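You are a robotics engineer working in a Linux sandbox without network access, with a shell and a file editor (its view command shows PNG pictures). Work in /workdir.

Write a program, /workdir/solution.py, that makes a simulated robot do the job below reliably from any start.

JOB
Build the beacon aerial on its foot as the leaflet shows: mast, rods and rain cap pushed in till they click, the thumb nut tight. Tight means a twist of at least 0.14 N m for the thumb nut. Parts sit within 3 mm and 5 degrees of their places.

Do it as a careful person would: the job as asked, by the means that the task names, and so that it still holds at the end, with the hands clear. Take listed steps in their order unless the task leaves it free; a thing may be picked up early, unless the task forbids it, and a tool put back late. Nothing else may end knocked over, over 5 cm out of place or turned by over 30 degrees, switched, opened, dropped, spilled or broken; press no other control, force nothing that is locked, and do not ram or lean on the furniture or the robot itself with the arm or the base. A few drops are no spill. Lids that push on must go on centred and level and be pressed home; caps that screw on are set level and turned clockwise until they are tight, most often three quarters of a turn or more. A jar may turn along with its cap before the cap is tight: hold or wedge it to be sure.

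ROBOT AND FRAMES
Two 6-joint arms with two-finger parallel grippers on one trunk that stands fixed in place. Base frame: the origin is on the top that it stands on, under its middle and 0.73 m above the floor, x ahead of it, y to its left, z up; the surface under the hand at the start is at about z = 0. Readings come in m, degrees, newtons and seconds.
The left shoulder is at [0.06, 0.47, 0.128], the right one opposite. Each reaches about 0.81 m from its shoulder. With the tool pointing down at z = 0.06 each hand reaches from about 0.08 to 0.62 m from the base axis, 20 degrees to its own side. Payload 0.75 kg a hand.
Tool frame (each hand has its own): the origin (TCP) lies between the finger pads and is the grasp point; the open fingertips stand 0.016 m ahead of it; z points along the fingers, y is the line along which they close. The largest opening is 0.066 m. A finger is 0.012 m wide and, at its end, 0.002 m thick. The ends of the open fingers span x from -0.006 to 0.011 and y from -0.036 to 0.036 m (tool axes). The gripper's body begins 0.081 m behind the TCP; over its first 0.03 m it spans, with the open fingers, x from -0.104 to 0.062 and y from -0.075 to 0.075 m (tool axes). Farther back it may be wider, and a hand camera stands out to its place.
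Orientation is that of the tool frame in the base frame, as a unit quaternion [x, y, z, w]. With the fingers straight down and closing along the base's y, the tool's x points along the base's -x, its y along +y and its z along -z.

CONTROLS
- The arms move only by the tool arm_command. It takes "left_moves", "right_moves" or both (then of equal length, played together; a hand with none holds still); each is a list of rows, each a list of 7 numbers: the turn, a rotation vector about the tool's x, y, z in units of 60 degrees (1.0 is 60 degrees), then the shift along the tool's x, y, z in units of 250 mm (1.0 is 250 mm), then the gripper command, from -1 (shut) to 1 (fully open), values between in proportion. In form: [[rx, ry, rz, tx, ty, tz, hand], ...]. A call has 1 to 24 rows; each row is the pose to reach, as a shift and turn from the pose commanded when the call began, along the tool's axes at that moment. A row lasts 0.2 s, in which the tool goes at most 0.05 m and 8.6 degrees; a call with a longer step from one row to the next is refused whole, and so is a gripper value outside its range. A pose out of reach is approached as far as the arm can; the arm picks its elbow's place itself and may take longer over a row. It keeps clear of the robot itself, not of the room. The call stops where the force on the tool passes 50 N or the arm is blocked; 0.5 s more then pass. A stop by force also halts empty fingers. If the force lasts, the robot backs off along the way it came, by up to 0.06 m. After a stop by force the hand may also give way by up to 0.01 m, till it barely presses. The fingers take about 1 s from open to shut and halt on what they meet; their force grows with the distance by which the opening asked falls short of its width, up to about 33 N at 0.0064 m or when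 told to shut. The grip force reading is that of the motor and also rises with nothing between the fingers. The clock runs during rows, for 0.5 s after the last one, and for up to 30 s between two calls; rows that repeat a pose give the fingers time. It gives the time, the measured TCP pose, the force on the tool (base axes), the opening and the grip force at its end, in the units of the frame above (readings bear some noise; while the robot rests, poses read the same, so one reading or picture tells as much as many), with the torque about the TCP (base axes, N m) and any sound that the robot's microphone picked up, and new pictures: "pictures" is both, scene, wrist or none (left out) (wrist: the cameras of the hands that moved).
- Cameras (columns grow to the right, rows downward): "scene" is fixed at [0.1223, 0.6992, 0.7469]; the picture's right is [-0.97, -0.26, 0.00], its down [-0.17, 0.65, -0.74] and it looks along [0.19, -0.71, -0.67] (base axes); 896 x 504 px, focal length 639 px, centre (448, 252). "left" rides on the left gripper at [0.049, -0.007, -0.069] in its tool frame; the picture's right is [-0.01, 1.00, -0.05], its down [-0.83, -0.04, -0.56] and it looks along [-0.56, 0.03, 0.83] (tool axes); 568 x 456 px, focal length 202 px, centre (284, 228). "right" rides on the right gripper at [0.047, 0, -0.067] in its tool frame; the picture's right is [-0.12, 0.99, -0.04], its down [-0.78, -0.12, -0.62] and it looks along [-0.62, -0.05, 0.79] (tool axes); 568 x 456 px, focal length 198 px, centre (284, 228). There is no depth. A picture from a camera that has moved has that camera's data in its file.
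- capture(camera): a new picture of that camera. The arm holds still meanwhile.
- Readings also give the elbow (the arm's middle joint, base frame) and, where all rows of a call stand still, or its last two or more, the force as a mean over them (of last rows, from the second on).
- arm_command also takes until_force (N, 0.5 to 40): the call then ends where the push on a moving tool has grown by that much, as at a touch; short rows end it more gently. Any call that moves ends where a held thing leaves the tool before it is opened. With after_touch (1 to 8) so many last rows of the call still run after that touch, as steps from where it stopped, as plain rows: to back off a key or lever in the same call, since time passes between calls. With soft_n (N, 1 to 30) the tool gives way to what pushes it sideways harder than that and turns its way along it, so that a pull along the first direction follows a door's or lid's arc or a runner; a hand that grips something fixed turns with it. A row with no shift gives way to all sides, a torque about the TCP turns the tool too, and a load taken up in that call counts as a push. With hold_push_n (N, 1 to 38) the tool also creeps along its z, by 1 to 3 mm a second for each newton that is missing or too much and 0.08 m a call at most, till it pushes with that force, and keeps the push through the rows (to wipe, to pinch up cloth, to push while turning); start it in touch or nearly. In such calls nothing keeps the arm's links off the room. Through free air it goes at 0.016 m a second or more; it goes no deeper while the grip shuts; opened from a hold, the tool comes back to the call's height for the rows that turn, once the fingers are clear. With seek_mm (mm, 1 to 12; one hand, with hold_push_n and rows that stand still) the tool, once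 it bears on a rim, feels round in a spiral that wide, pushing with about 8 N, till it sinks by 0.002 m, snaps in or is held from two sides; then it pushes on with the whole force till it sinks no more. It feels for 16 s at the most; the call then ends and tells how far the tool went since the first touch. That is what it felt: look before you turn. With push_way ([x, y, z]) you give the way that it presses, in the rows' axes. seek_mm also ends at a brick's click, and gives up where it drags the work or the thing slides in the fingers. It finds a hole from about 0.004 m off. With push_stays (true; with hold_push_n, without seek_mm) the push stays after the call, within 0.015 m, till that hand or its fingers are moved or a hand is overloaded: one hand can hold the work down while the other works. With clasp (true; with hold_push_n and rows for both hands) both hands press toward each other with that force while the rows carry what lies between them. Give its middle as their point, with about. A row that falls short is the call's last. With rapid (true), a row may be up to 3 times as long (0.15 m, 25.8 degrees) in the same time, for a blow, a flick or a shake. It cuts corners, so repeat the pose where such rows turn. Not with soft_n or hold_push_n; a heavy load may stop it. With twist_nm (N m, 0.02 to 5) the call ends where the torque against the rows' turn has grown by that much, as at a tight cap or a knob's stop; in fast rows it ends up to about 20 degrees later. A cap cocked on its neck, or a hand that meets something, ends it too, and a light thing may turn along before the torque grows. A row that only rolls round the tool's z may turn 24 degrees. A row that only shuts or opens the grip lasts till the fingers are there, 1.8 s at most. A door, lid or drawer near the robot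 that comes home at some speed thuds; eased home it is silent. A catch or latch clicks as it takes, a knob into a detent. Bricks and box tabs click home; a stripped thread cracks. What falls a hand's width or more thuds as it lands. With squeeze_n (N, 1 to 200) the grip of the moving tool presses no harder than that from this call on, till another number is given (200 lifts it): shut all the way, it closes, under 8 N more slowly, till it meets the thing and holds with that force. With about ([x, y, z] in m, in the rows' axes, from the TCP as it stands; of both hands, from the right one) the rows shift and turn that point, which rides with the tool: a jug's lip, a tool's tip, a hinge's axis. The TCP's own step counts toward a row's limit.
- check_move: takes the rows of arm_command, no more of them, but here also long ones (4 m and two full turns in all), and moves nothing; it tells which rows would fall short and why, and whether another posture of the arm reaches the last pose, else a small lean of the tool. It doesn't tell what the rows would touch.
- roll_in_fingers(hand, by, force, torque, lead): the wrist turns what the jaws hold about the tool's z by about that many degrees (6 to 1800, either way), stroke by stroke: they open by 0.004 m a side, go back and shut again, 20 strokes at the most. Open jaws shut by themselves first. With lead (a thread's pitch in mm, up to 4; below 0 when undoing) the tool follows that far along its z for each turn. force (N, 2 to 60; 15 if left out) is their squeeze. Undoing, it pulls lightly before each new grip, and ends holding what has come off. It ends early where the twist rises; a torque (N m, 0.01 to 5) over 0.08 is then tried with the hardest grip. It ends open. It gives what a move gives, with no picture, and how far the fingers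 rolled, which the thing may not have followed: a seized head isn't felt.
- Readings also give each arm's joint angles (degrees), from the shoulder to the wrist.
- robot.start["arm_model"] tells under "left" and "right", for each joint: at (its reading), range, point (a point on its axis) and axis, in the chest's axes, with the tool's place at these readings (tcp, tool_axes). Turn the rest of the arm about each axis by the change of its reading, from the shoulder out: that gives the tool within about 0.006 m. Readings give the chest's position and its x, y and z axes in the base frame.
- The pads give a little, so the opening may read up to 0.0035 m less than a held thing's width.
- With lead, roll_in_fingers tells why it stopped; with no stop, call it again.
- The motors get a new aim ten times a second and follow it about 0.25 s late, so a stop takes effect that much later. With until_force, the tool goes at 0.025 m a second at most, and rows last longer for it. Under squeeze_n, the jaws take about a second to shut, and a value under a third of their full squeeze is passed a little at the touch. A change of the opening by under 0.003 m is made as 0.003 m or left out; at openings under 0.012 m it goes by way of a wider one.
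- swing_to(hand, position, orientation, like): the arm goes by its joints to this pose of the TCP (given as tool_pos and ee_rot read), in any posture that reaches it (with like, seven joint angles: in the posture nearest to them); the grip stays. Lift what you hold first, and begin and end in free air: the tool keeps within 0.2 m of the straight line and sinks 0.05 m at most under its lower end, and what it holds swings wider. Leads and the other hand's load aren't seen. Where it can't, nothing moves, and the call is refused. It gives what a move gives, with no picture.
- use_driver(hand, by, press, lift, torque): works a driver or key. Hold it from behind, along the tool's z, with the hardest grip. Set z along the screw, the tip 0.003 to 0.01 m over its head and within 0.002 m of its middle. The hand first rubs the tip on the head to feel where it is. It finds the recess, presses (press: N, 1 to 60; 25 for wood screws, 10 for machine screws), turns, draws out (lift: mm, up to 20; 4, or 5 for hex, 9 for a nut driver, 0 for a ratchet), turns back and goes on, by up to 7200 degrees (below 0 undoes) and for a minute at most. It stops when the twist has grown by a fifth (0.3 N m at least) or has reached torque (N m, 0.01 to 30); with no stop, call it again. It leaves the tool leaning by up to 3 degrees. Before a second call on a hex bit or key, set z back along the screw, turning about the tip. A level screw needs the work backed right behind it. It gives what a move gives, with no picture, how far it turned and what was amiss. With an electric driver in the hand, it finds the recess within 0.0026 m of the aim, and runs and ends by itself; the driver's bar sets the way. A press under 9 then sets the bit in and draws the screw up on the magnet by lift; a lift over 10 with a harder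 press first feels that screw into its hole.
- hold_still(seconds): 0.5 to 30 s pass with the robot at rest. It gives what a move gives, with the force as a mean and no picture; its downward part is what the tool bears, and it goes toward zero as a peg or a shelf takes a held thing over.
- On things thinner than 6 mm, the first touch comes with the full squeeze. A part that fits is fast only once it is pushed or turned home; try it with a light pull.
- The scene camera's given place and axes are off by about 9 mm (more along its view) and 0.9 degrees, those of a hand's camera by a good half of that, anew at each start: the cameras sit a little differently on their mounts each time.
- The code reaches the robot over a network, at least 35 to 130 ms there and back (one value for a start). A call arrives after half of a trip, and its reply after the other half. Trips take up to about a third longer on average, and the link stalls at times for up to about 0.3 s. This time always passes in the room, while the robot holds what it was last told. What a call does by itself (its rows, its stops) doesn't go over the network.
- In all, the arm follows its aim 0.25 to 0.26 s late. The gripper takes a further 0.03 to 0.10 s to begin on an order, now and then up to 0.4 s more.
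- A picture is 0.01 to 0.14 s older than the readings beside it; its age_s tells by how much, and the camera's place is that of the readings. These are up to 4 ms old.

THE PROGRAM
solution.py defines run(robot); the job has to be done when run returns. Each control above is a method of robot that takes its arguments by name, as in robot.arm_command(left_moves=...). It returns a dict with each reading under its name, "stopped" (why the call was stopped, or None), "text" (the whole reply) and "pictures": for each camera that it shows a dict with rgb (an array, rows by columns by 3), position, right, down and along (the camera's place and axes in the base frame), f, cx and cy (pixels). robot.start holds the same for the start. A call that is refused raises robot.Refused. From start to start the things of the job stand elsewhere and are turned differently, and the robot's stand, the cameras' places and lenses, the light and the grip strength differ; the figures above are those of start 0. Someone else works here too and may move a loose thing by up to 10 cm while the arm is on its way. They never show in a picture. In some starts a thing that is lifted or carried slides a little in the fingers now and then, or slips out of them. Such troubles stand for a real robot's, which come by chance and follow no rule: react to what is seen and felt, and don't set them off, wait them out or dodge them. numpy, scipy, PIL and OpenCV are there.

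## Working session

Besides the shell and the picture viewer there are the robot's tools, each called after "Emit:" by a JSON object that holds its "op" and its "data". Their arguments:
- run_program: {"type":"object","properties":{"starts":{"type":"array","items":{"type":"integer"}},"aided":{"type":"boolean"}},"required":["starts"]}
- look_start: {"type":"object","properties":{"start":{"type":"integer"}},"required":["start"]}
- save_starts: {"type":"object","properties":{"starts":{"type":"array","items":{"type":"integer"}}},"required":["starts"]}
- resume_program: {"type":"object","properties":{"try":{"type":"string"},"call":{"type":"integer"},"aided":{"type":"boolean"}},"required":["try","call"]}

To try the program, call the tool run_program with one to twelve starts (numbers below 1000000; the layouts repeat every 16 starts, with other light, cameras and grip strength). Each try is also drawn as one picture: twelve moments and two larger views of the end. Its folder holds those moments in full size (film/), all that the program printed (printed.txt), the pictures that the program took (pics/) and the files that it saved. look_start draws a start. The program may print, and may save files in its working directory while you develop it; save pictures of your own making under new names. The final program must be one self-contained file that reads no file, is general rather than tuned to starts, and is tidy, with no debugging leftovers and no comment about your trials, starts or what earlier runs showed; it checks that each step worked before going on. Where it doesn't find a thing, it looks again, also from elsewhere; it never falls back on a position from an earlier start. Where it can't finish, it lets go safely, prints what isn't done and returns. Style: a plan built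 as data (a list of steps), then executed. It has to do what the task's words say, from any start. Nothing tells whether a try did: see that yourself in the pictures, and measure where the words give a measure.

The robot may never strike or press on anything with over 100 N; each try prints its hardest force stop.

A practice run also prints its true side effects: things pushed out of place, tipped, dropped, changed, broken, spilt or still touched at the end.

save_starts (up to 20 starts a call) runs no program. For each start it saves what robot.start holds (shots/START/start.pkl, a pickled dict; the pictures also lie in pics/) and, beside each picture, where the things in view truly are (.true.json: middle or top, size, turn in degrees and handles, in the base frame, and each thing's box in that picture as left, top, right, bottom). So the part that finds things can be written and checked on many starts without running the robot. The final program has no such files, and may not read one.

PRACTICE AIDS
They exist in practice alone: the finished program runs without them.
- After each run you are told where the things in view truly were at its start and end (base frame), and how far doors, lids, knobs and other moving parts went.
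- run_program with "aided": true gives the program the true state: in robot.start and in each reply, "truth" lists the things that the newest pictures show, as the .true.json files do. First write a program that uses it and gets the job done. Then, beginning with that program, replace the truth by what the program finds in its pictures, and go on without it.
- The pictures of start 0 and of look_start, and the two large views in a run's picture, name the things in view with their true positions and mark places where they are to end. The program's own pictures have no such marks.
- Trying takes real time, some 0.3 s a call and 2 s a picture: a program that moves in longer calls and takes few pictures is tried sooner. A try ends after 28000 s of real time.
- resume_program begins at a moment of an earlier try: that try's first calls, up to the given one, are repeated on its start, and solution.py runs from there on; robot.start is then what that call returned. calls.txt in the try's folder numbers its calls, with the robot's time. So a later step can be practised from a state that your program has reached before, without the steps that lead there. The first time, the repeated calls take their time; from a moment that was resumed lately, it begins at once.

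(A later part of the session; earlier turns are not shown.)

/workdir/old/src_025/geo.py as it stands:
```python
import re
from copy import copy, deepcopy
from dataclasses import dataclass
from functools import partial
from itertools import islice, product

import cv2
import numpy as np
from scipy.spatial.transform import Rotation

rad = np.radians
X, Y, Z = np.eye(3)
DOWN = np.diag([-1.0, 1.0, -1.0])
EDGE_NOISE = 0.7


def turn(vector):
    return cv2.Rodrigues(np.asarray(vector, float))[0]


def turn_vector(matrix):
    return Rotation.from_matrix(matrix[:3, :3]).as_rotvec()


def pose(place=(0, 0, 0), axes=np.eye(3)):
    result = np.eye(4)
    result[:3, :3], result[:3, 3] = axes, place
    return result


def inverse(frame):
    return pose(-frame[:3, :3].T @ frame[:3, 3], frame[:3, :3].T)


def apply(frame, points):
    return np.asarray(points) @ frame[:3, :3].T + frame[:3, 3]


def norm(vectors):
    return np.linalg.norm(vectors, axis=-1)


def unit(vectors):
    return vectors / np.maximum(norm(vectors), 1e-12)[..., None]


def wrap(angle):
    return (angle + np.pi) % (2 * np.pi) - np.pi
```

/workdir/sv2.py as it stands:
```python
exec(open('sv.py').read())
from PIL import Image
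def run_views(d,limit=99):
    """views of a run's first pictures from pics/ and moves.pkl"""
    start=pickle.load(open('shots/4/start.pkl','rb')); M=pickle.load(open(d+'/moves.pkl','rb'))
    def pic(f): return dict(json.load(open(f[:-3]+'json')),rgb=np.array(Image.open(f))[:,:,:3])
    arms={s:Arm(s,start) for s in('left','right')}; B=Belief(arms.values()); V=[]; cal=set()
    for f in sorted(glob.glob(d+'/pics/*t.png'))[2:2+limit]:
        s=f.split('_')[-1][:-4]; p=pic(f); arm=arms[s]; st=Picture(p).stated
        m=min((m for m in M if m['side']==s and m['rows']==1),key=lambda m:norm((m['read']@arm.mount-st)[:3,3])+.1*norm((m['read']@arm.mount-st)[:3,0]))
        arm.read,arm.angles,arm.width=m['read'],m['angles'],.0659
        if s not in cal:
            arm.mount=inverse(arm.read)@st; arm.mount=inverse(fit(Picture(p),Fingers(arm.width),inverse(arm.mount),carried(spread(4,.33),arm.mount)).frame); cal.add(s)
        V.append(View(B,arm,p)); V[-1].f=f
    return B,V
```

```bash
cd /workdir && cat an48.py
```

```text
__name__='x'; exec(open('an23.py').read()); exec(open('sv2.py').read().split('\n',1)[1])
def note(*a): N.append(a)
for k in sys.argv[1:]:
    N=[]; t0=time.time()
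    if k.isdigit(): B,V,P=survey(int(k))
    else: B,V=run_views(k,10); s,l=load(int(k.split('start')[1])%16); P=true_poses(truths([s]+l))[0]
    b=Builder.__new__(Builder); b.arms=list({v.arm.side:v.arm for v in V}.values()); b.belief=B; b.room=Room(B,b.arms); b.survey=lambda:V
    def loc(n,near): print('MISSING',n,end=' '); B.put(n,pose((9,9,9)),spread(1,1))
    b.locate=loc; print(k,end=' '); b.take_stock()
    print('err',*['%.0f'%min(99,min(norm((P[m]-B[n])[:3,3]) for m in P if kind_of(m)==kind_of(n))*1e3) for n in B.things if n!='foot'],end=' sup')
    for kd,g in groupby(N,lambda a:a[1]): print(' ',kd[:2]+kd[-3],*[a[3][:-1] for a in g],end='')
    if 'leaflet' in P: print(' leaf',((P['leaflet']@spun(rad(90))@pose(-.095*X)@pose(axes=turn(Y*rad(112)))@pose(-.08*X)-b.room.fixtures[4][1])[:2,3]*1e3).round(),end='')
    print(' %.0fs'%(time.time()-t0),flush=True)
```

```bash
cd /workdir && cat src/geo.py src/shape.py src/fit.py src/parts.py
```

```text
import re
from copy import copy, deepcopy
from dataclasses import dataclass
from functools import cached_property, partial
from itertools import combinations, groupby, islice, product

import cv2
import numpy as np
from scipy.spatial.transform import Rotation

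rad = np.radians
X, Y, Z = np.eye(3)
DOWN = np.diag([-1.0, 1.0, -1.0])
EDGE_NOISE = 0.7
SLANTS = 8


def turn(vector):
    return cv2.Rodrigues(np.asarray(vector, float))[0]


def turn_vector(matrix):
    return Rotation.from_matrix(matrix[:3, :3]).as_rotvec()


def pose(place=(0, 0, 0), axes=np.eye(3)):
    result = np.eye(4)
    result[:3, :3], result[:3, 3] = axes, place
    return result


def inverse(frame):
    return pose(-frame[:3, :3].T @ frame[:3, 3], frame[:3, :3].T)


def apply(frame, points):
    return np.asarray(points) @ frame[:3, :3].T + frame[:3, 3]


def norm(vectors):
    return np.linalg.norm(vectors, axis=-1)


def unit(vectors):
    return vectors / np.maximum(norm(vectors), 1e-12)[..., None]


def wrap(angle):
    return (angle + np.pi) % (2 * np.pi) - np.pi


class Shape:
    """Square and round solids stacked along z, with flat marks on them, given in mm. No edge shows at blunt heights."""

    def __init__(self, solids, marks=(), scale=1.0, blunt=()):
        self.scale, k = scale, scale / 1000
        self.blunt = [height * k for height in blunt]
        self.solids = [(kind, half * k, low * k, high * k) for kind, half, low, high in solids]
        self.marks = [(kind, half * k, np.multiply(place, k), np.array(normal, float))
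                      for kind, half, place, normal in marks]

    def edges(self, eye, step):
        """Points on the outlines as seen from eye, with their directions. Loops too small for the step are left out."""
        rims = [(kind, half, Z * z, Z) for kind, half, *ends in self.solids for z in ends if z not in self.blunt]
        pieces = [loop(*each, step) for each in self.marks + rims if each[1] > 0.75 * step]
        for kind, half, low, high in self.solids:
            if kind == "square":
                angles, radius = rad([45, 135, 225, 315]), half * np.sqrt(2)
            else:
                spread = np.arccos(half / max(norm(eye[:2]), half))
                angles, radius = np.arctan2(eye[1], eye[0]) + np.array([-spread, spread]), half
            for angle in angles:
                corner = radius * np.array([np.cos(angle), np.sin(angle), 0])
                pieces.append(line(corner + Z * low, corner + Z * high, step * max(1, (high - low) / (10 * half))))
        return [np.vstack(column) for column in zip(*pieces)]

    def hides(self, eye, points):
        """Which points lie behind or inside the solids."""
        rays = points - eye
        rays = np.where(np.abs(rays) < 1e-9, 1e-9, rays)
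        hidden = np.zeros(len(points), bool)
        for kind, half, low, high in self.solids:
            half, low, high = half - 1e-4, low + 1e-4, high - 1e-4
            a, b = ([-half, -half, low] - eye) / rays, ([half, half, high] - eye) / rays
            enter, leave = np.minimum(a, b).max(1), np.maximum(a, b).min(1)
            if kind == "round":
                square = (rays[:, :2] ** 2).sum(1)
                middle = -(rays[:, :2] @ eye[:2]) / square
                spread = np.sqrt(np.maximum(middle ** 2 - (eye[:2] @ eye[:2] - half ** 2) / square, 0))
                enter, leave = np.maximum(enter, middle - spread), np.minimum(leave, middle + spread)
            hidden |= (enter < leave) & (enter < 1) & (leave > 0)
        return hidden

    def distance(self, points):
        """How far the points lie outside the solids."""
        flat = {"square": np.abs(points[:, :2]).max(1), "round": norm(points[:, :2])}
        return np.min([np.maximum(flat[kind] - half, np.maximum(low - points[:, 2], points[:, 2] - high))
                       for kind, half, low, high in self.solids], 0)


def line(start, end, step):
    count = max(2, int(norm(end - start) / step))
    return start + np.outer((np.arange(count) + 0.5) / count, end - start), np.tile(unit(end - start), (count, 1))


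def loop(kind, half, place, normal, step):
    u = X if abs(normal[0]) < 0.5 else Y
    v = np.cross(normal, u)
    if kind == "square":
        corners = [place + half * (a * u + b * v) for a, b in ((1, 1), (-1, 1), (-1, -1), (1, -1))]
        sides = [line(corners[i - 1], corners[i], step) for i in range(4)]
        return [np.vstack(column) for column in zip(*sides)]
    angles = np.linspace(0, 2 * np.pi, int(2 * np.pi * half / step), endpoint=False)
    cos, sin = np.cos(angles)[:, None], np.sin(angles)[:, None]
    return place + half * (cos * u + sin * v), cos * v - sin * u


def slant_of(normals):
    return np.rint(np.arctan2(normals[..., 1], normals[..., 0]) * SLANTS / np.pi).astype(int) % SLANTS


def edge_gaps(rgb, shown):
    """For each slant, how far each pixel is from an edge of about that slant."""
    slopes = [cv2.Sobel(24 * np.sqrt(rgb + 40), -1, *order, scale=1 / 8) for order in ((1, 0), (0, 1))]
    xx, xy, yy = (np.einsum("ijk,ijk->ij", slopes[i], slopes[j]) / 3 for i, j in ((0, 0), (0, 1), (1, 1)))
    strength, angle = np.sqrt(xx + yy), np.arctan2(2 * xy, xx - yy) / 2
    edges = cv2.Canny(*(np.int16(100 * strength * part(angle)) for part in (np.cos, np.sin)), 250, 400, L2gradient=True)
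    edges = (edges > 0) & shown & (strength > 0.35 * cv2.dilate(strength, np.ones((5, 5))))
    return np.array([cv2.distanceTransform(np.uint8(~edges | (np.abs(np.sin(angle - slant)) > 0.36)), cv2.DIST_L2, 3)
                     for slant in np.float32(np.arange(SLANTS) * np.pi / SLANTS)])


class Picture:
    """One picture with its lens. Points are given in the camera's frame."""

    def __init__(self, data):
        self.rgb = cv2.GaussianBlur(np.asarray(data["rgb"], np.float32), (0, 0), 0.6)
        self.focal, self.centre = data["f"], np.array([data["cx"], data["cy"]]) - 0.5
        self.size = np.array(self.rgb.shape[1::-1])
        axes = Rotation.from_matrix(np.column_stack([data["right"], data["down"], data["along"]]))
        self.stated = pose(data["position"], axes.as_matrix())
        self.free = np.ones(self.rgb.shape[:2], np.uint8)

    def pixels(self, points):
        return self.centre + self.focal * points[..., :2] / np.maximum(points[..., 2:], 1e-3)

    def normals(self, points, directions):
        along = unit(self.pixels(points + 1e-4 * directions) - self.pixels(points))
        return along[:, ::-1] * [1, -1]

    def shows(self, pixels):
        inside = ((pixels > 3) & (pixels < self.size - 4)).all(-1)
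        spot = np.clip(np.rint(pixels), 0, self.size - 1).astype(int)
        return inside & (self.free[spot[..., 1], spot[..., 0]] > 0)

    def colours(self, pixels):
        grid = np.asarray(pixels, np.float32)
        found = cv2.remap(self.rgb, grid.reshape(len(grid), -1, 2), None, cv2.INTER_LINEAR,
                          borderMode=cv2.BORDER_REPLICATE)
        return found.reshape(grid.shape[:-1] + (3,))

    @cached_property
    def edge_gaps(self):
        return edge_gaps(self.rgb, self.free > 0)

    def nearness(self, pixels, slants, width):
        """How well each pixel lies on an edge of its slant: 1 on it, a half at width from it."""
        spot = np.clip(pixels + 0.5, 0, self.size - 1).astype(int)
        return 1 / (1 + (self.edge_gaps[slants, spot[..., 1], spot[..., 0]] / width) ** 2)

    def crossings(self, pixels, normals, reach):
        """Offsets and strengths of the colour steps along each normal."""
        offsets = np.arange(-reach - 1, reach + 1.25, 0.5)
        grid = pixels[:, None] + offsets[:, None] * normals[:, None]
        aside = (normals[:, ::-1] * [1, -1])[:, None]
        profile = sum(self.colours(grid + k * aside) for k in (-1.2, -0.4, 0.4, 1.2)) / 4
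        slope = norm(profile[:, 2:] - profile[:, :-2]) / np.sqrt(3)
        before, here, after = slope[:, :-2], slope[:, 1:-1], slope[:, 2:]
        strength = here * np.sqrt(140 / (40 + profile[:, 2:-2].mean(2)))
        peak = (here >= before) & (here > after) & (strength > 0.35 * cv2.dilate(strength, np.ones((1, 11), np.uint8)))
        shift = 0.25 * (after - before) / np.maximum(2 * here - before - after, 1e-6)
        return offsets[2:-2] + np.where(peak, shift, 0), np.where(peak, strength, 0)


class Fingers:
    """Both fingers at one opening, in the tool frame. Corners are (x, outward, z) in mm."""

    OUTLINES = (((8.2, 0.05, 16), (0.4, 0.05, 16)), ((-1.3, 0.3, 14), (-22.7, 6.16, -44.5)),
                ((9.4, 2.0, 15), (15.3, 15.05, -14.5)))
    HULL = ((9.2, 0, 16), (-0.6, 0, 16), (9.2, 1.6, 16), (23.4, 33, -55), (-30, 8.2, -65), (15, 8.2, -65), (15, 40, -65))

    def __init__(self, width):
        self.width, self.scale = width, 1.0

    def corners(self, corners, side):
        return (np.array(corners) / 1000 + Y * self.width / 2) * [1, side, 1]

    def edges(self, eye, step):
        pieces = [line(*self.corners(ends, side), step / 2) for side in (1, -1) for ends in self.OUTLINES]
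        return [np.vstack(column) for column in zip(*pieces)]

    def hides(self, eye, points):
        return np.zeros(len(points), bool)

    def cover(self, picture, tool):
        """Marks the pixels that the fingers take up."""
        for side in (1, -1):
            outline = picture.pixels(apply(tool, self.corners(self.HULL, side)))
            cv2.fillConvexPoly(picture.free, cv2.convexHull(np.rint(outline).astype(np.int32)), 0)
        picture.free = cv2.erode(picture.free, np.ones((7, 7), np.uint8))


def nudge(step):
    return pose(step[:3], turn(step[3:]))


def twist(frame):
    return np.r_[frame[:3, 3], turn_vector(frame)]


def adjoint(frame):
    """Carries a small shift and turn from a frame to the frame it is given in."""
    axes = frame[:3, :3]
    return np.block([[axes, np.cross(frame[:3, 3], axes.T).T], [np.zeros((3, 3)), axes]])


def spread(mm, degrees):
    """Covariance of a pose from its standard deviations."""
    return np.diag(np.r_[np.ones(3) * mm / 1000, np.ones(3) * rad(degrees)] ** 2)


def carried(covariance, frame):
    return adjoint(frame) @ covariance @ adjoint(frame).T


def visible(picture, points, bodies):
    seen = (points[:, 2] > 0.015) & picture.shows(picture.pixels(points))
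    for shape, frame in bodies:
        back = inverse(frame)
        seen[seen] = ~shape.hides(back[:3, 3], apply(back, points[seen]))
    return seen


def outline(picture, shape, frame, blockers=(), spacing=4):
    """The visible edge points of a shape, with their normals in the picture. Blockers are (shape, frame) pairs."""
    points, directions = shape.edges(inverse(frame)[:3, 3], max(norm(frame[:3, 3]), 0.07) * spacing / picture.focal)
    points, directions = apply(frame, points), directions @ frame[:3, :3].T
    seen = visible(picture, points, [(shape, frame), *blockers]) & (norm(np.cross(unit(points), directions)) > 0.15)
    return points[seen], picture.normals(points[seen], directions[seen])


def pixel_rates(picture, points, frame):
    """How the points' pixels move with a small shift and turn of their frame."""
    rates = np.zeros((len(points), 2, 3))
    rates[:, 0, 0] = rates[:, 1, 1] = 1
    rates[:, :, 2] = -points[:, :2] / points[:, 2:]
    rates = rates @ frame[:3, :3] * (picture.focal / points[:, 2])[:, None, None]
    return np.concatenate([rates, np.cross(apply(inverse(frame), points)[:, None], rates)], 2)


def coarse_step(picture, points, normals, rates, frame, prior):
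    """Searches the prior's range for the step that lays most edge points on edges of their own slant."""
    root = np.linalg.cholesky(prior)
    _, gains, modes = np.linalg.svd(rates @ root / np.sqrt(len(rates)), full_matrices=False)
    steps, some = modes @ root.T, slice(None, None, len(points) // 70 + 1)
    points, slants = np.float32(points[some]), slant_of(normals[some])
    own = apply(inverse(frame), points)
    moves = np.float32([(step[:3] + np.cross(step[3:], own)) @ frame[:3, :3].T for step in steps])
    draws, width = np.random.default_rng(0), max(1.5, gains[0] / 3)
    kept = int(np.clip(6 * gains[0], 20, 80))
    tries = np.vstack([np.zeros(6), 1.1 * draws.standard_normal((40 * kept, 6))])
    while True:
        pixels = picture.pixels(points + np.tensordot(np.float32(tries), moves, 1))
        best = tries[np.argsort(0.004 * (tries ** 2).sum(1) - picture.nearness(pixels, slants, width).mean(1))[:kept]]
        if width < 1.2:
            return best[0] @ steps
        jitter = np.minimum(0.6 * width / gains, 0.5) * draws.standard_normal((12 * kept, 6))
        tries, width = np.vstack([best, np.repeat(best, 12, 0) + jitter]), 0.85 * width


@dataclass
class Fit:
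    """A pose in the camera's frame, what the picture alone knows of it, and the share of edges found."""

    frame: np.ndarray
    information: np.ndarray
    share: float
    count: int
    size: float


def fit(picture, shape, guess, prior, blockers=()):
    """Lays the edges of a shape on those in the picture."""
    frame, result = guess, Fit(guess, np.zeros((6, 6)), 0.0, 0, shape.scale)
    pull = np.linalg.inv(prior)
    for width in (None, None, 1.6, 0.9, 0.6):
        points, normals = outline(picture, shape, frame, blockers, 3 if width else 4)
        if len(points) < 10:
            return result
        rates = np.einsum("ni,nij->nj", normals, pixel_rates(picture, points, frame))
        if width is None:
            frame = frame @ nudge(coarse_step(picture, points, normals, rates, frame, prior))
            continue
        offsets, strength = picture.crossings(picture.pixels(points), normals, 4)
        trust = np.where(strength > 1.5, strength / (strength + 6), 0)
        step, rows, gone = np.zeros(6), np.arange(len(points)), twist(inverse(guess) @ frame)
        for _ in range(5):
            misses = offsets - (rates @ step)[:, None]
            weights = trust / (1 + (misses / width) ** 2) ** 2
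            pick = weights.argmax(1)
            weighted = rates.T * weights[rows, pick] / EDGE_NOISE ** 2
            step = np.linalg.solve(weighted @ rates + pull, weighted @ offsets[rows, pick] - pull @ gone)
        frame = frame @ nudge(step)
        found = (np.abs(misses[rows, pick]) < 0.8) & (strength[rows, pick] > 2.5)
        found &= picture.nearness(picture.pixels(points), slant_of(normals), 2.1) > 0.5
        result = Fit(frame, weighted @ rates, found.mean(), int(found.sum()), shape.scale)
    return result


SOCKETS = [("round", 3, 25 * side + 12.5 * Z, side) for side in (X, Y, -X, -Y)]
ROD = [("round", 2.4, 0.8, 12.1), ("round", 6.4, 12.1, 39.9)]
SOLIDS = {
    "foot": [("square", 55, 0, 6), ("round", 19.8, 6, 38), ("square", 7, 38, 86)],
    "reflector hub": [("square", 25, 0, 26)],
    "feed hub": [("square", 25, 0, 26), ("round", 17.5, 26, 32)],
    "mast": [("square", 11, 0, 100.5), ("square", 7, 100.5, 123), ("round", 2.8, 123, 145)],
    "block": [("square", 25, 0, 8), ("square", 7, 8, 22)],
    "thumb nut": [("round", 8, 0, 7.4), ("round", 13, 7.4, 15.9)],
    "rain cap": [("round", 21, 0, 24), ("round", 19.1, 24, 27.2)],
    "reflector rod": ROD + [("round", 4, 39.9, 177.5)],
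    "dipole rod": ROD + [("round", 4, 39.9, 157.5)],
}
MARKS = {
    "foot": [("round", 2.8, (x, y, 9), Z) for x in (43, -43) for y in (43, -43)],
    "reflector hub": [("square", 7.3, 26 * Z, Z)],
    "feed hub": [("square", 7.3, 26 * Z, Z), ("round", 14.8, 32 * Z, Z), *SOCKETS],
    "thumb nut": [("round", 2.8, 15.9 * Z, Z)],
    "reflector rod": [("round", 1.6, 0 * Z, Z)],
    "dipole rod": [("round", 1.6, 0 * Z, Z)],
}
BLUNT = {"rain cap": [24]}
# Ranges of brightness, red over blue and both over green, as logarithms against the table's colour.
TINTS = {
    "grey": ((-0.9, -0.7, -0.2), (0.6, -0.09, 0.25)),
    "black": ((-2.8, -0.7, -0.2), (0.05, -0.08, 0.25)),
    "white": ((0.1, -0.7, -0.2), (1.4, -0.03, 0.25)),
    "silver": ((-0.5, -0.7, -0.2), (1.4, -0.05, 0.25)),
    "brass": ((-1.0, 0.02, -1.4), (1.2, 1.4, 0.05)),
    "plug": ((-1.0, -0.06, -1.2), (1.0, 1.2, 0.0)),
    "orange": ((-0.5, 0.3, -2.0), (1.0, 3.0, 0.3)),
    "red": ((-0.9, 0.1, 0.25), (0.9, 2.0, 2.0)),
}
RING = np.array([turn(Z * rad(angle))[0] for angle in range(0, 360, 45)])
SLEEVE = np.array(list(product([0], (-3.5, 3.5), (18, 26, 34))))
PATCHES = {
    "foot": {"grey": 38 * RING + 6 * Z},
    "reflector hub": {"black": 18 * RING + 26 * Z},
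    "feed hub": {"white": 22 * RING + 26 * Z},
    "mast": {"silver": 9 * RING[::2] + 100 * Z},
    "thumb nut": {"brass": 8 * RING + 16 * Z},
    "rain cap": {"orange": 13 * RING + 24 * Z},
    "reflector rod": {"black": SLEEVE, "plug": np.outer([3, 5, 7], Z), "silver": np.outer([48, 60, 72, 84], Z)},
    "dipole rod": {"red": SLEEVE, "plug": np.outer([3, 5, 7], Z)},
}


def kind_of(name):
    return name.rstrip(" 0123456789")


def is_rod(name):
    return kind_of(name).endswith("rod")


def is_round(name):
    return SOLIDS[kind_of(name)][0][0] == "round"


def spun(angle):
    return pose(axes=turn(Z * angle))


def nearest_spin(name, frame, other):
    """The turn about the thing's own axis that leaves it looking the same and brings frame nearest to other."""
    between = frame[:3, :3].T @ other[:3, :3]
    angle = np.arctan2(between[1, 0] - between[0, 1], between[0, 0] + between[1, 1])
    return spun(angle if is_round(name) else np.round(angle / rad(90)) * rad(90))
```

```bash
cd /workdir && cat src/belief.py src/room.py src/rig.py
```

```text
class Belief:
    """A Kalman filter over the arms' errors, the size of the kit and the poses of the things.

    Poses are in the base frame with z counted from the table; that of a held thing is in its tool's frame.
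    """

    ARM_ERRORS = np.r_[rad([1.2, 0.8, 1.0, 2.5, 2.5, 2.5]), 0.002, 0.002, 0.006, rad([0.35] * 3)]
    DRIFT = spread(0.7, 0.2)

    def __init__(self, arms):
        self.values, self.slots, self.covariance, self.seen_from = {}, {}, np.zeros((0, 0)), {}
        self.put("size", np.array([0.97]), np.array([[0.025 ** 2]]))
        for arm in arms:
            self.put(arm.side, np.zeros(12), np.diag(self.ARM_ERRORS ** 2))
            self.put(f"{arm.side} drift", np.zeros(6), self.DRIFT)
            self.seen_from[arm.side] = arm.read

    def __getitem__(self, name):
        return self.values[name]

    @property
    def things(self):
        return [name for name, value in self.values.items() if value.ndim == 2]

    @property
    def mm(self):
        """A millimetre of the drawing, in metres."""
        return self["size"][0] / 1000

    def shape(self, name):
        kind = kind_of(name)
        return Shape(SOLIDS[kind], MARKS.get(kind, ()), self["size"][0], BLUNT.get(kind, ()))

    def from_foot(self, name):
        return norm((self[name] - self["foot"])[:3, 3])

    def swap(self, name, other):
        for table in (self.values, self.slots):
            table[name], table[other] = table[other], table[name]

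    def put(self, name, value, covariance):
        if name not in self.slots:
            self.slots[name] = slice(len(self.covariance), len(self.covariance) + len(covariance))
            self.covariance = np.pad(self.covariance, (0, len(covariance)))
        self.values[name] = value
        self.loosen(name, covariance, keep=0)

    def stand(self, name, place, height, slack):
        """Takes a thing to stand level at that height, within about slack of a place, both in mm."""
        level = pose([*place[:2, 3], height * self.mm]) @ spun(np.arctan2(place[1, 0], place[0, 0]))
        self.put(name, level, spread([slack, slack, 0.2], [0.1, 0.1, min(2 * slack, 10)]))

    def adopt(self, name, sightings):
        """Starts afresh on a loose thing from its sightings, the best of them first."""
        place = sightings[0].place
        if is_rod(name):
            self.put(name, place, spread(10, 6))
        else:
            self.stand(name, place, REST_HEIGHTS.get(name, 0), 30)
            self.loosen(name, spread([0, 0, 4], [1.5, 1.5, 0]) * (name == "mast"))
        for sighting in sightings:
            self.moved(sighting.view.arm)
            self.learn(sighting.view.arm, name, sighting.fit, 30)

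    def loosen(self, name, covariance, keep=1.0):
        slot = self.slots[name]
        self.covariance[slot] *= keep
        self.covariance[:, slot] *= keep
        self.covariance[slot, slot] += covariance

    def tool(self, arm):
        """Where the tool truly is."""
        errors = self[arm.side]
        bent = arm.read @ inverse(arm.forward(arm.angles)) @ arm.forward(arm.angles + errors[:6])
        return pose(errors[6:9]) @ bent @ pose(axes=turn(errors[9:])) @ nudge(self[f"{arm.side} drift"])

    def angles(self, arm, tool):
        """The joint readings at which the tool truly has that pose."""
        errors = self[arm.side]
        hand = pose(axes=turn(errors[9:])) @ nudge(self[f"{arm.side} drift"])
        return arm.solve(pose(-errors[6:9]) @ tool @ inverse(hand)) - errors[:6]

    def camera(self, arm):
        return self.tool(arm) @ arm.mount

    def moved(self, arm):
        """Forgets the local part of the arm's error by as much as it has moved since its last picture."""
        gone, name = twist(inverse(self.seen_from[arm.side]) @ arm.read), f"{arm.side} drift"
        keep = 0.97 * np.exp(-norm(gone[:3]) / 0.25 - norm(gone[3:]) / 1.2)
        self.values[name] = keep * self[name]
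        self.loosen(name, (1 - keep ** 2) * self.DRIFT, keep)
        self.seen_from[arm.side] = arm.read

    def in_view(self, arm, name):
        """The thing's pose in the arm's camera, and how that changes with each estimate."""
        held = arm.holds == name
        from_tool = self[name] if held else inverse(self.tool(arm)) @ self[name]
        seen = inverse(arm.mount) @ from_tool
        rates = np.zeros((6, len(self.covariance)))
        rates[:, self.slots[name]] = np.eye(6)
        rates[:3, self.slots["size"]] = inverse(seen)[:3, 3:] / self["size"]
        if not held:
            carry = -adjoint(inverse(from_tool))
            rates[:, self.slots[arm.side]] = np.hstack([carry @ arm.rates(arm.angles), carry[:, :3] @ arm.read[:3, :3].T, carry[:, 3:]])
            rates[:, self.slots[f"{arm.side} drift"]] = carry
        return seen, rates

    def doubt(self, arm, name):
        """Covariance of the thing's pose in the arm's camera."""
        rates = self.in_view(arm, name)[1]
        return rates @ self.covariance @ rates.T

    def learn(self, arm, name, found, limit=np.inf):
        """Takes in a fit, unless it is too far from what was expected."""
        guess, rates = self.in_view(arm, name)
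        spin = nearest_spin(name, found.frame, guess)
        information = adjoint(spin).T @ found.information @ adjoint(spin) * 30 / (30 + found.count)
        seen = pose(found.frame[:3, 3] * self["size"] / found.size, found.frame[:3, :3]) @ spin
        surprise = -twist(inverse(seen) @ guess)
        weight = information @ np.linalg.inv(np.eye(6) + (self.doubt(arm, name) + spread(0.08, 0.08)) @ information)
        if surprise @ weight @ surprise > limit:
            return False
        gain = self.covariance @ rates.T @ weight
        self.covariance -= gain @ rates @ self.covariance
        self.covariance = (self.covariance + self.covariance.T) / 2
        for key in self.values:
            step = gain[self.slots[key]] @ surprise
            self.values[key] = self[key] @ nudge(step) if self[key].ndim == 2 else self[key] + step
        return True


ARM_BASE = Shape([("square", 102, 0, 20), ("round", 75, 0, 80), ("round", 60, 0, 165)])
POLE_BASE = Shape([("round", 56, 0, 65)])
POLE = Shape([("round", 30, 0, 600)])
PARKED_HAND = Shape([("square", 85, 215, 500)])
BOARD = Shape([("square", 225, 0, 150)])
RACK_PIECE = Shape([("square", 45, 0, 20)])


def parking(arm):
    return pose((0.27, 0.52 * arm.sign, 0.25), DOWN)


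class Room:
    """What the hands have to keep clear of."""

    def __init__(self, belief, arms):
        self.belief, self.arms, self.racks = belief, arms, []
        self.fixtures = [(POLE_BASE, np.eye(4)), (POLE, pose(0.06 * Z, turn(-Y * rad(10))))]
        self.fixtures += [(ARM_BASE, pose(arm.shoulder * [1, 1, 0])) for arm in arms]

    def add_leaflet(self, edge):
        self.fixtures.append((BOARD, edge @ pose(axes=turn(Y * rad(112))) @ pose(-0.08 * X)))

    def add_holder(self, name):
        """Notes the block or the stretch of rack under a thing."""
        place = self.belief[name]
        if name == "mast":
            self.fixtures.append((self.belief.shape("block"), pose(-Z * place[2, 3]) @ place))
        elif is_rod(name):
            heading = spun(np.arctan2(place[1, 2], place[0, 2]))
            self.racks += [(RACK_PIECE, pose(apply(place, along * Z) * [1, 1, 0]) @ heading) for along in (0.1, 0.19)]

    def bodies(self, but=()):
        held = [arm.holds for arm in self.arms]
        return self.fixtures + [(self.belief.shape(name), self.belief[name])
                                for name in self.belief.things if name not in (*held, *but)]

    def is_vacant(self, name, place):
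        """Whether a thing could lie at that place without being inside another."""
        half, high = max((half, high) for _, half, _, high in self.belief.shape(name).solids)
        return distances(self.bodies([name]), apply(place, [high * Z]))[0] > max(half - 0.006, 0.003)

    def clearance(self, arm, tools, opening, carrying=False, but=()):
        """The least distance from the hand, or what it carries, to anything but the table, for each pose."""
        clouds = [arm.body(tool, opening) for tool in tools]
        points, room = np.array([cloud for cloud, _ in clouds]), clouds[0][1]
        if carrying and arm.holds:
            load = apply(self.belief[arm.holds], self.belief.shape(arm.holds).edges(X, 0.006)[0])
            points, room = np.hstack([points, [apply(tool, load) for tool in tools]]), np.pad(room, (0, len(load)))
        other = next(parking(each)[:3, 3] * [1, 1, 0] for each in self.arms if each is not arm)
        bodies = self.bodies(but) + [(PARKED_HAND, pose(other + ahead * X)) for ahead in (-0.1, 0.05)]
        gaps = distances(bodies, points.reshape(-1, 3)).reshape(len(tools), -1)
        return (gaps - room).min(1), (points[..., 2] - room).min(1)


def lift_path(shape, place, height=0.09):
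    """Points that a thing passes as it is lifted from a place."""
    points = apply(place, shape.edges(X, 0.008)[0])
    return np.vstack([points + rise * Z for rise in np.linspace(0, height, 7)])


def distances(bodies, points, enough=0.1):
    gaps = np.full(len(points), enough)
    for shape, frame in bodies:
        extent = max(np.hypot(1.42 * half, high) for _, half, _, high in shape.solids)
        near = norm(points - frame[:3, 3]) < extent + enough
        if near.any():
            gaps[near] = np.minimum(gaps[near], shape.distance(apply(inverse(frame), points[near])))
    return gaps


class Trouble(Exception):
    """A step cannot go on as planned."""


class Rig:
    """Moves the hands to true poses and looks through their cameras."""

    def __init__(self, robot):
        self.robot, self.clicked = robot, False
        self.arms = [Arm(side, robot.start) for side in ("left", "right")]
        self.belief = Belief(self.arms)
        self.room = Room(self.belief, self.arms)
        for arm in self.arms:
            picture, prior = Picture(robot.start["pictures"][arm.side]), carried(spread(4, 0.33), arm.mount)
            arm.mount = inverse(fit(picture, Fingers(arm.width), inverse(arm.mount), prior).frame)

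    def take(self, reply):
        for arm in self.arms:
            arm.take(reply)
        self.clicked |= bool(re.search("heard:.*(snap|click)", reply["text"]))
        return reply

    def play(self, arm, poses, may_stop=(), **options):
        """Commands the poses, one to a row. A stop is trouble unless one of the words in may_stop tells of it."""
        for first in range(0, len(poses), 20):
            batch = poses[first:first + 20]
            steps = [twist(inverse(arm.commanded) @ each) for each in batch]
            rows = [np.r_[step[3:] / rad(60), step[:3] / 0.25, 2 * arm.opening / OPEN - 1].tolist() for step in steps]
            lead, reply = arm.lead, self.take(self.robot.arm_command(**{f"{arm.side}_moves": rows}, **options))
            if reply["stopped"]:
                arm.order(arm.read)
                if any(word in reply["stopped"] for word in may_stop):
                    break
                raise Trouble(f"the {arm.side} arm stopped: {reply['stopped']}")
            for each in batch:
                arm.order(each)
            if re.search(f"out of reach.*row {len(rows)}:", reply["text"]):
                arm.order(arm.forward(arm.solve(arm.read) + lead))
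        return reply

    def look(self, arm):
        reply = self.play(arm, [arm.commanded], pictures="wrist")
        self.belief.moved(arm)
        return View(self.belief, arm, reply["pictures"][arm.side])

    def set_fingers(self, arm, opening):
        rows = 2 + int(abs(arm.width - opening) / 0.012)
        arm.opening = opening
        self.play(arm, [arm.commanded] * rows)

    def follow(self, arm, poses, lead, **options):
        """Takes the tool through true poses, with the joints' commands that far ahead of their readings."""
        commands = [arm.commanded]
        for each in poses:
            commands += straight(commands[-1], arm.forward(self.belief.angles(arm, each) + lead), 1.03)
        return self.play(arm, commands[1:] + commands[-1:], **options)

    def cross(self, arm, goal):
        """Takes the hand through free air to about that pose."""
        poses, spare = route(self.room, arm, self.belief.tool(arm), goal)
        note("route", arm.side, len(poses), "spare %.0f" % (spare * 1e3)) if spare < 0 else 0  # dev
        if spare < -0.02:
            raise Trouble(f"the {arm.side} hand has no clear way")
        arm.commanded = arm.forward(arm.solve(arm.read) + 0.7 * arm.lead + 0.3 * (arm.wound - arm.SAG))
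        self.follow(arm, poses, -arm.SAG)

    def park(self, arm):
        if norm((arm.read - parking(arm))[:3, 3]) > 0.05:
            self.cross(arm, parking(arm))

    def travel(self, arm, goal):
        """Crosses over with the other hand out of the way."""
        self.park(next(other for other in self.arms if other is not arm))
        self.cross(arm, goal)

    def miss(self, arm, goal):
        """Shift and turn, in the base's axes, that the readings still have to make."""
        wanted = arm.forward(self.belief.angles(arm, goal))
        return np.r_[(wanted - arm.read)[:3, 3], turn_vector(wanted @ inverse(arm.read))]

    def steer(self, arm, goal):
        """One straight move to a pose near by, which first winds up each joint against its friction."""
        before = arm.solve(arm.read)
        wanted = self.belief.angles(arm, goal) - before
        wanted *= np.abs(wanted) > rad(0.05)
        winding = (np.sign(wanted) * arm.friction - arm.wound) * (wanted != 0) * 0.85
        start = arm.solve(arm.commanded) + winding
        poses = straight(arm.forward(start), arm.forward(start + wanted), 0.3)
        self.play(arm, poses + poses[-1:] * 2)
        short = np.clip((wanted - arm.solve(arm.read) + before) * np.sign(wanted), -0.005, 0.005)
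        arm.friction = np.clip(arm.friction + 0.08 * short * (np.abs(winding) > arm.friction), rad(0.03), rad(1))

    def glide(self, arm, goal, within=0.003, tries=3):
        """Goes straight to a pose near by, and makes up for what the soft joints leave over."""
        for _ in range(tries):
            self.steer(arm, goal)
            left = self.miss(arm, goal)
            if norm(left[:3]) < within and norm(left[3:]) < 15 * within:
                break

    def inch(self, arm, tool, depth):
        """Comes up to tool(depth), or to a touch, in short steps along the poses tool(gap). Returns the gap and the lead."""
        way, leads, gaps = unit((tool(0) - tool(1))[:3, 3]), [], [np.inf] * 3
        while True:
            miss = self.miss(arm, tool(0))[:3]
            gap = miss @ way
            note("inch gap %.1f" % (gap * 1e3), "lat", (miss - gap * way) * 1e3, "F %.1f" % (-arm.force @ way))  # dev
            if gap < gaps[-1] - 0.0003:
                leads.append(arm.lead)
            if gap < depth + 0.0012 or gap > gaps[-3] - 0.0006:
                return gap, np.mean(leads[-2:], 0)
            gaps.append(gap)
            self.steer(arm, pose(-0.35 * (miss - gap * way)) @ tool(max(gap - 0.002, depth)))

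    def bear(self, arm, angles, force):
        """Bears on something from that posture. More force than the arm keeps up without stalling is given briefly."""
        rates = arm.rates(angles)[:3]
        strain = rates.T @ (force @ arm.read[:3, :3]) / arm.STIFFNESS
        share = STALL_LAG / max(norm(rates @ strain), STALL_LAG)
        peak, steady = arm.forward(angles + strain), arm.forward(angles + share * strain)
        poses = straight(arm.commanded, steady, 0.3)
        if share < 1:
            poses += straight(steady, peak) + [peak] + straight(peak, steady)
        return self.play(arm, poses + [steady], may_stop=["blocked"])["stopped"]

    def push(self, arm, tool, depth, most):
        """Pushes along the line of poses tool(gap), hard only once past depth, till a click or a stop. Returns the gap."""
        way = unit((tool(0) - tool(1))[:3, 3])
        (gap, lead), force, self.clicked = self.inch(arm, tool, depth), 0, False
        free = arm.force  # dev
        for _ in range(50):
            entered = gap < depth - 0.003
            stride = 0.004 if entered and gap > 0.006 else 0.002
            if self.bear(arm, self.belief.angles(arm, tool(gap - stride)) + lead, force * way):
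                lead = -arm.SAG
            gap, before = self.miss(arm, tool(0))[:3] @ way, gap
            m = self.miss(arm, tool(0)); note("push gap %.1f" % (gap * 1e3), "lat", (m[:3] - gap * way) * 1e3, "rot", np.degrees(m[3:]), "F %.1f of %.0f" % ((free - arm.force) @ way, force), free - arm.force)  # dev
            force = force + 3 if before - gap < 0.3 * stride else max(force - 600 * (before - gap), 0)
            if self.clicked or gap < -0.006 or force > (most if gap < depth - 0.003 else min(most, 10)):
                break
        self.bear(arm, arm.solve(arm.read) + lead - arm.wound, 0 * way)
        return gap

    def track(self, view, name, slack=1, leaps=()):
        """Fits a thing near where it is believed to be, else up to each of leaps (mm) farther, and learns from that."""
        belief, arm = self.belief, view.arm
        others = [other for other in belief.things if other != name and (not is_rod(other) or other == arm.holds)]
        blockers = [(belief.shape(other), belief.in_view(arm, other)[0]) for other in others]
        best = None
        for leap in (0, *leaps):
            prior = belief.doubt(arm, name) + spread(slack + leap, slack + 1.5 * leap)
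            found = fit(view.picture, belief.shape(name), belief.in_view(arm, name)[0], prior, blockers)
            if not best or found.share > max(best.share + 0.08, 0.55):
                best = found
                belief.loosen(name, spread(leap, 1.5 * leap))
            if best.share > 0.72:
                break
        _last[0] = belief.shape(name), belief.in_view(arm, name)[0], best, blockers  # dev
        return best.share > 0.45 and best.count >= 15 and belief.learn(arm, name, best, 60)
```

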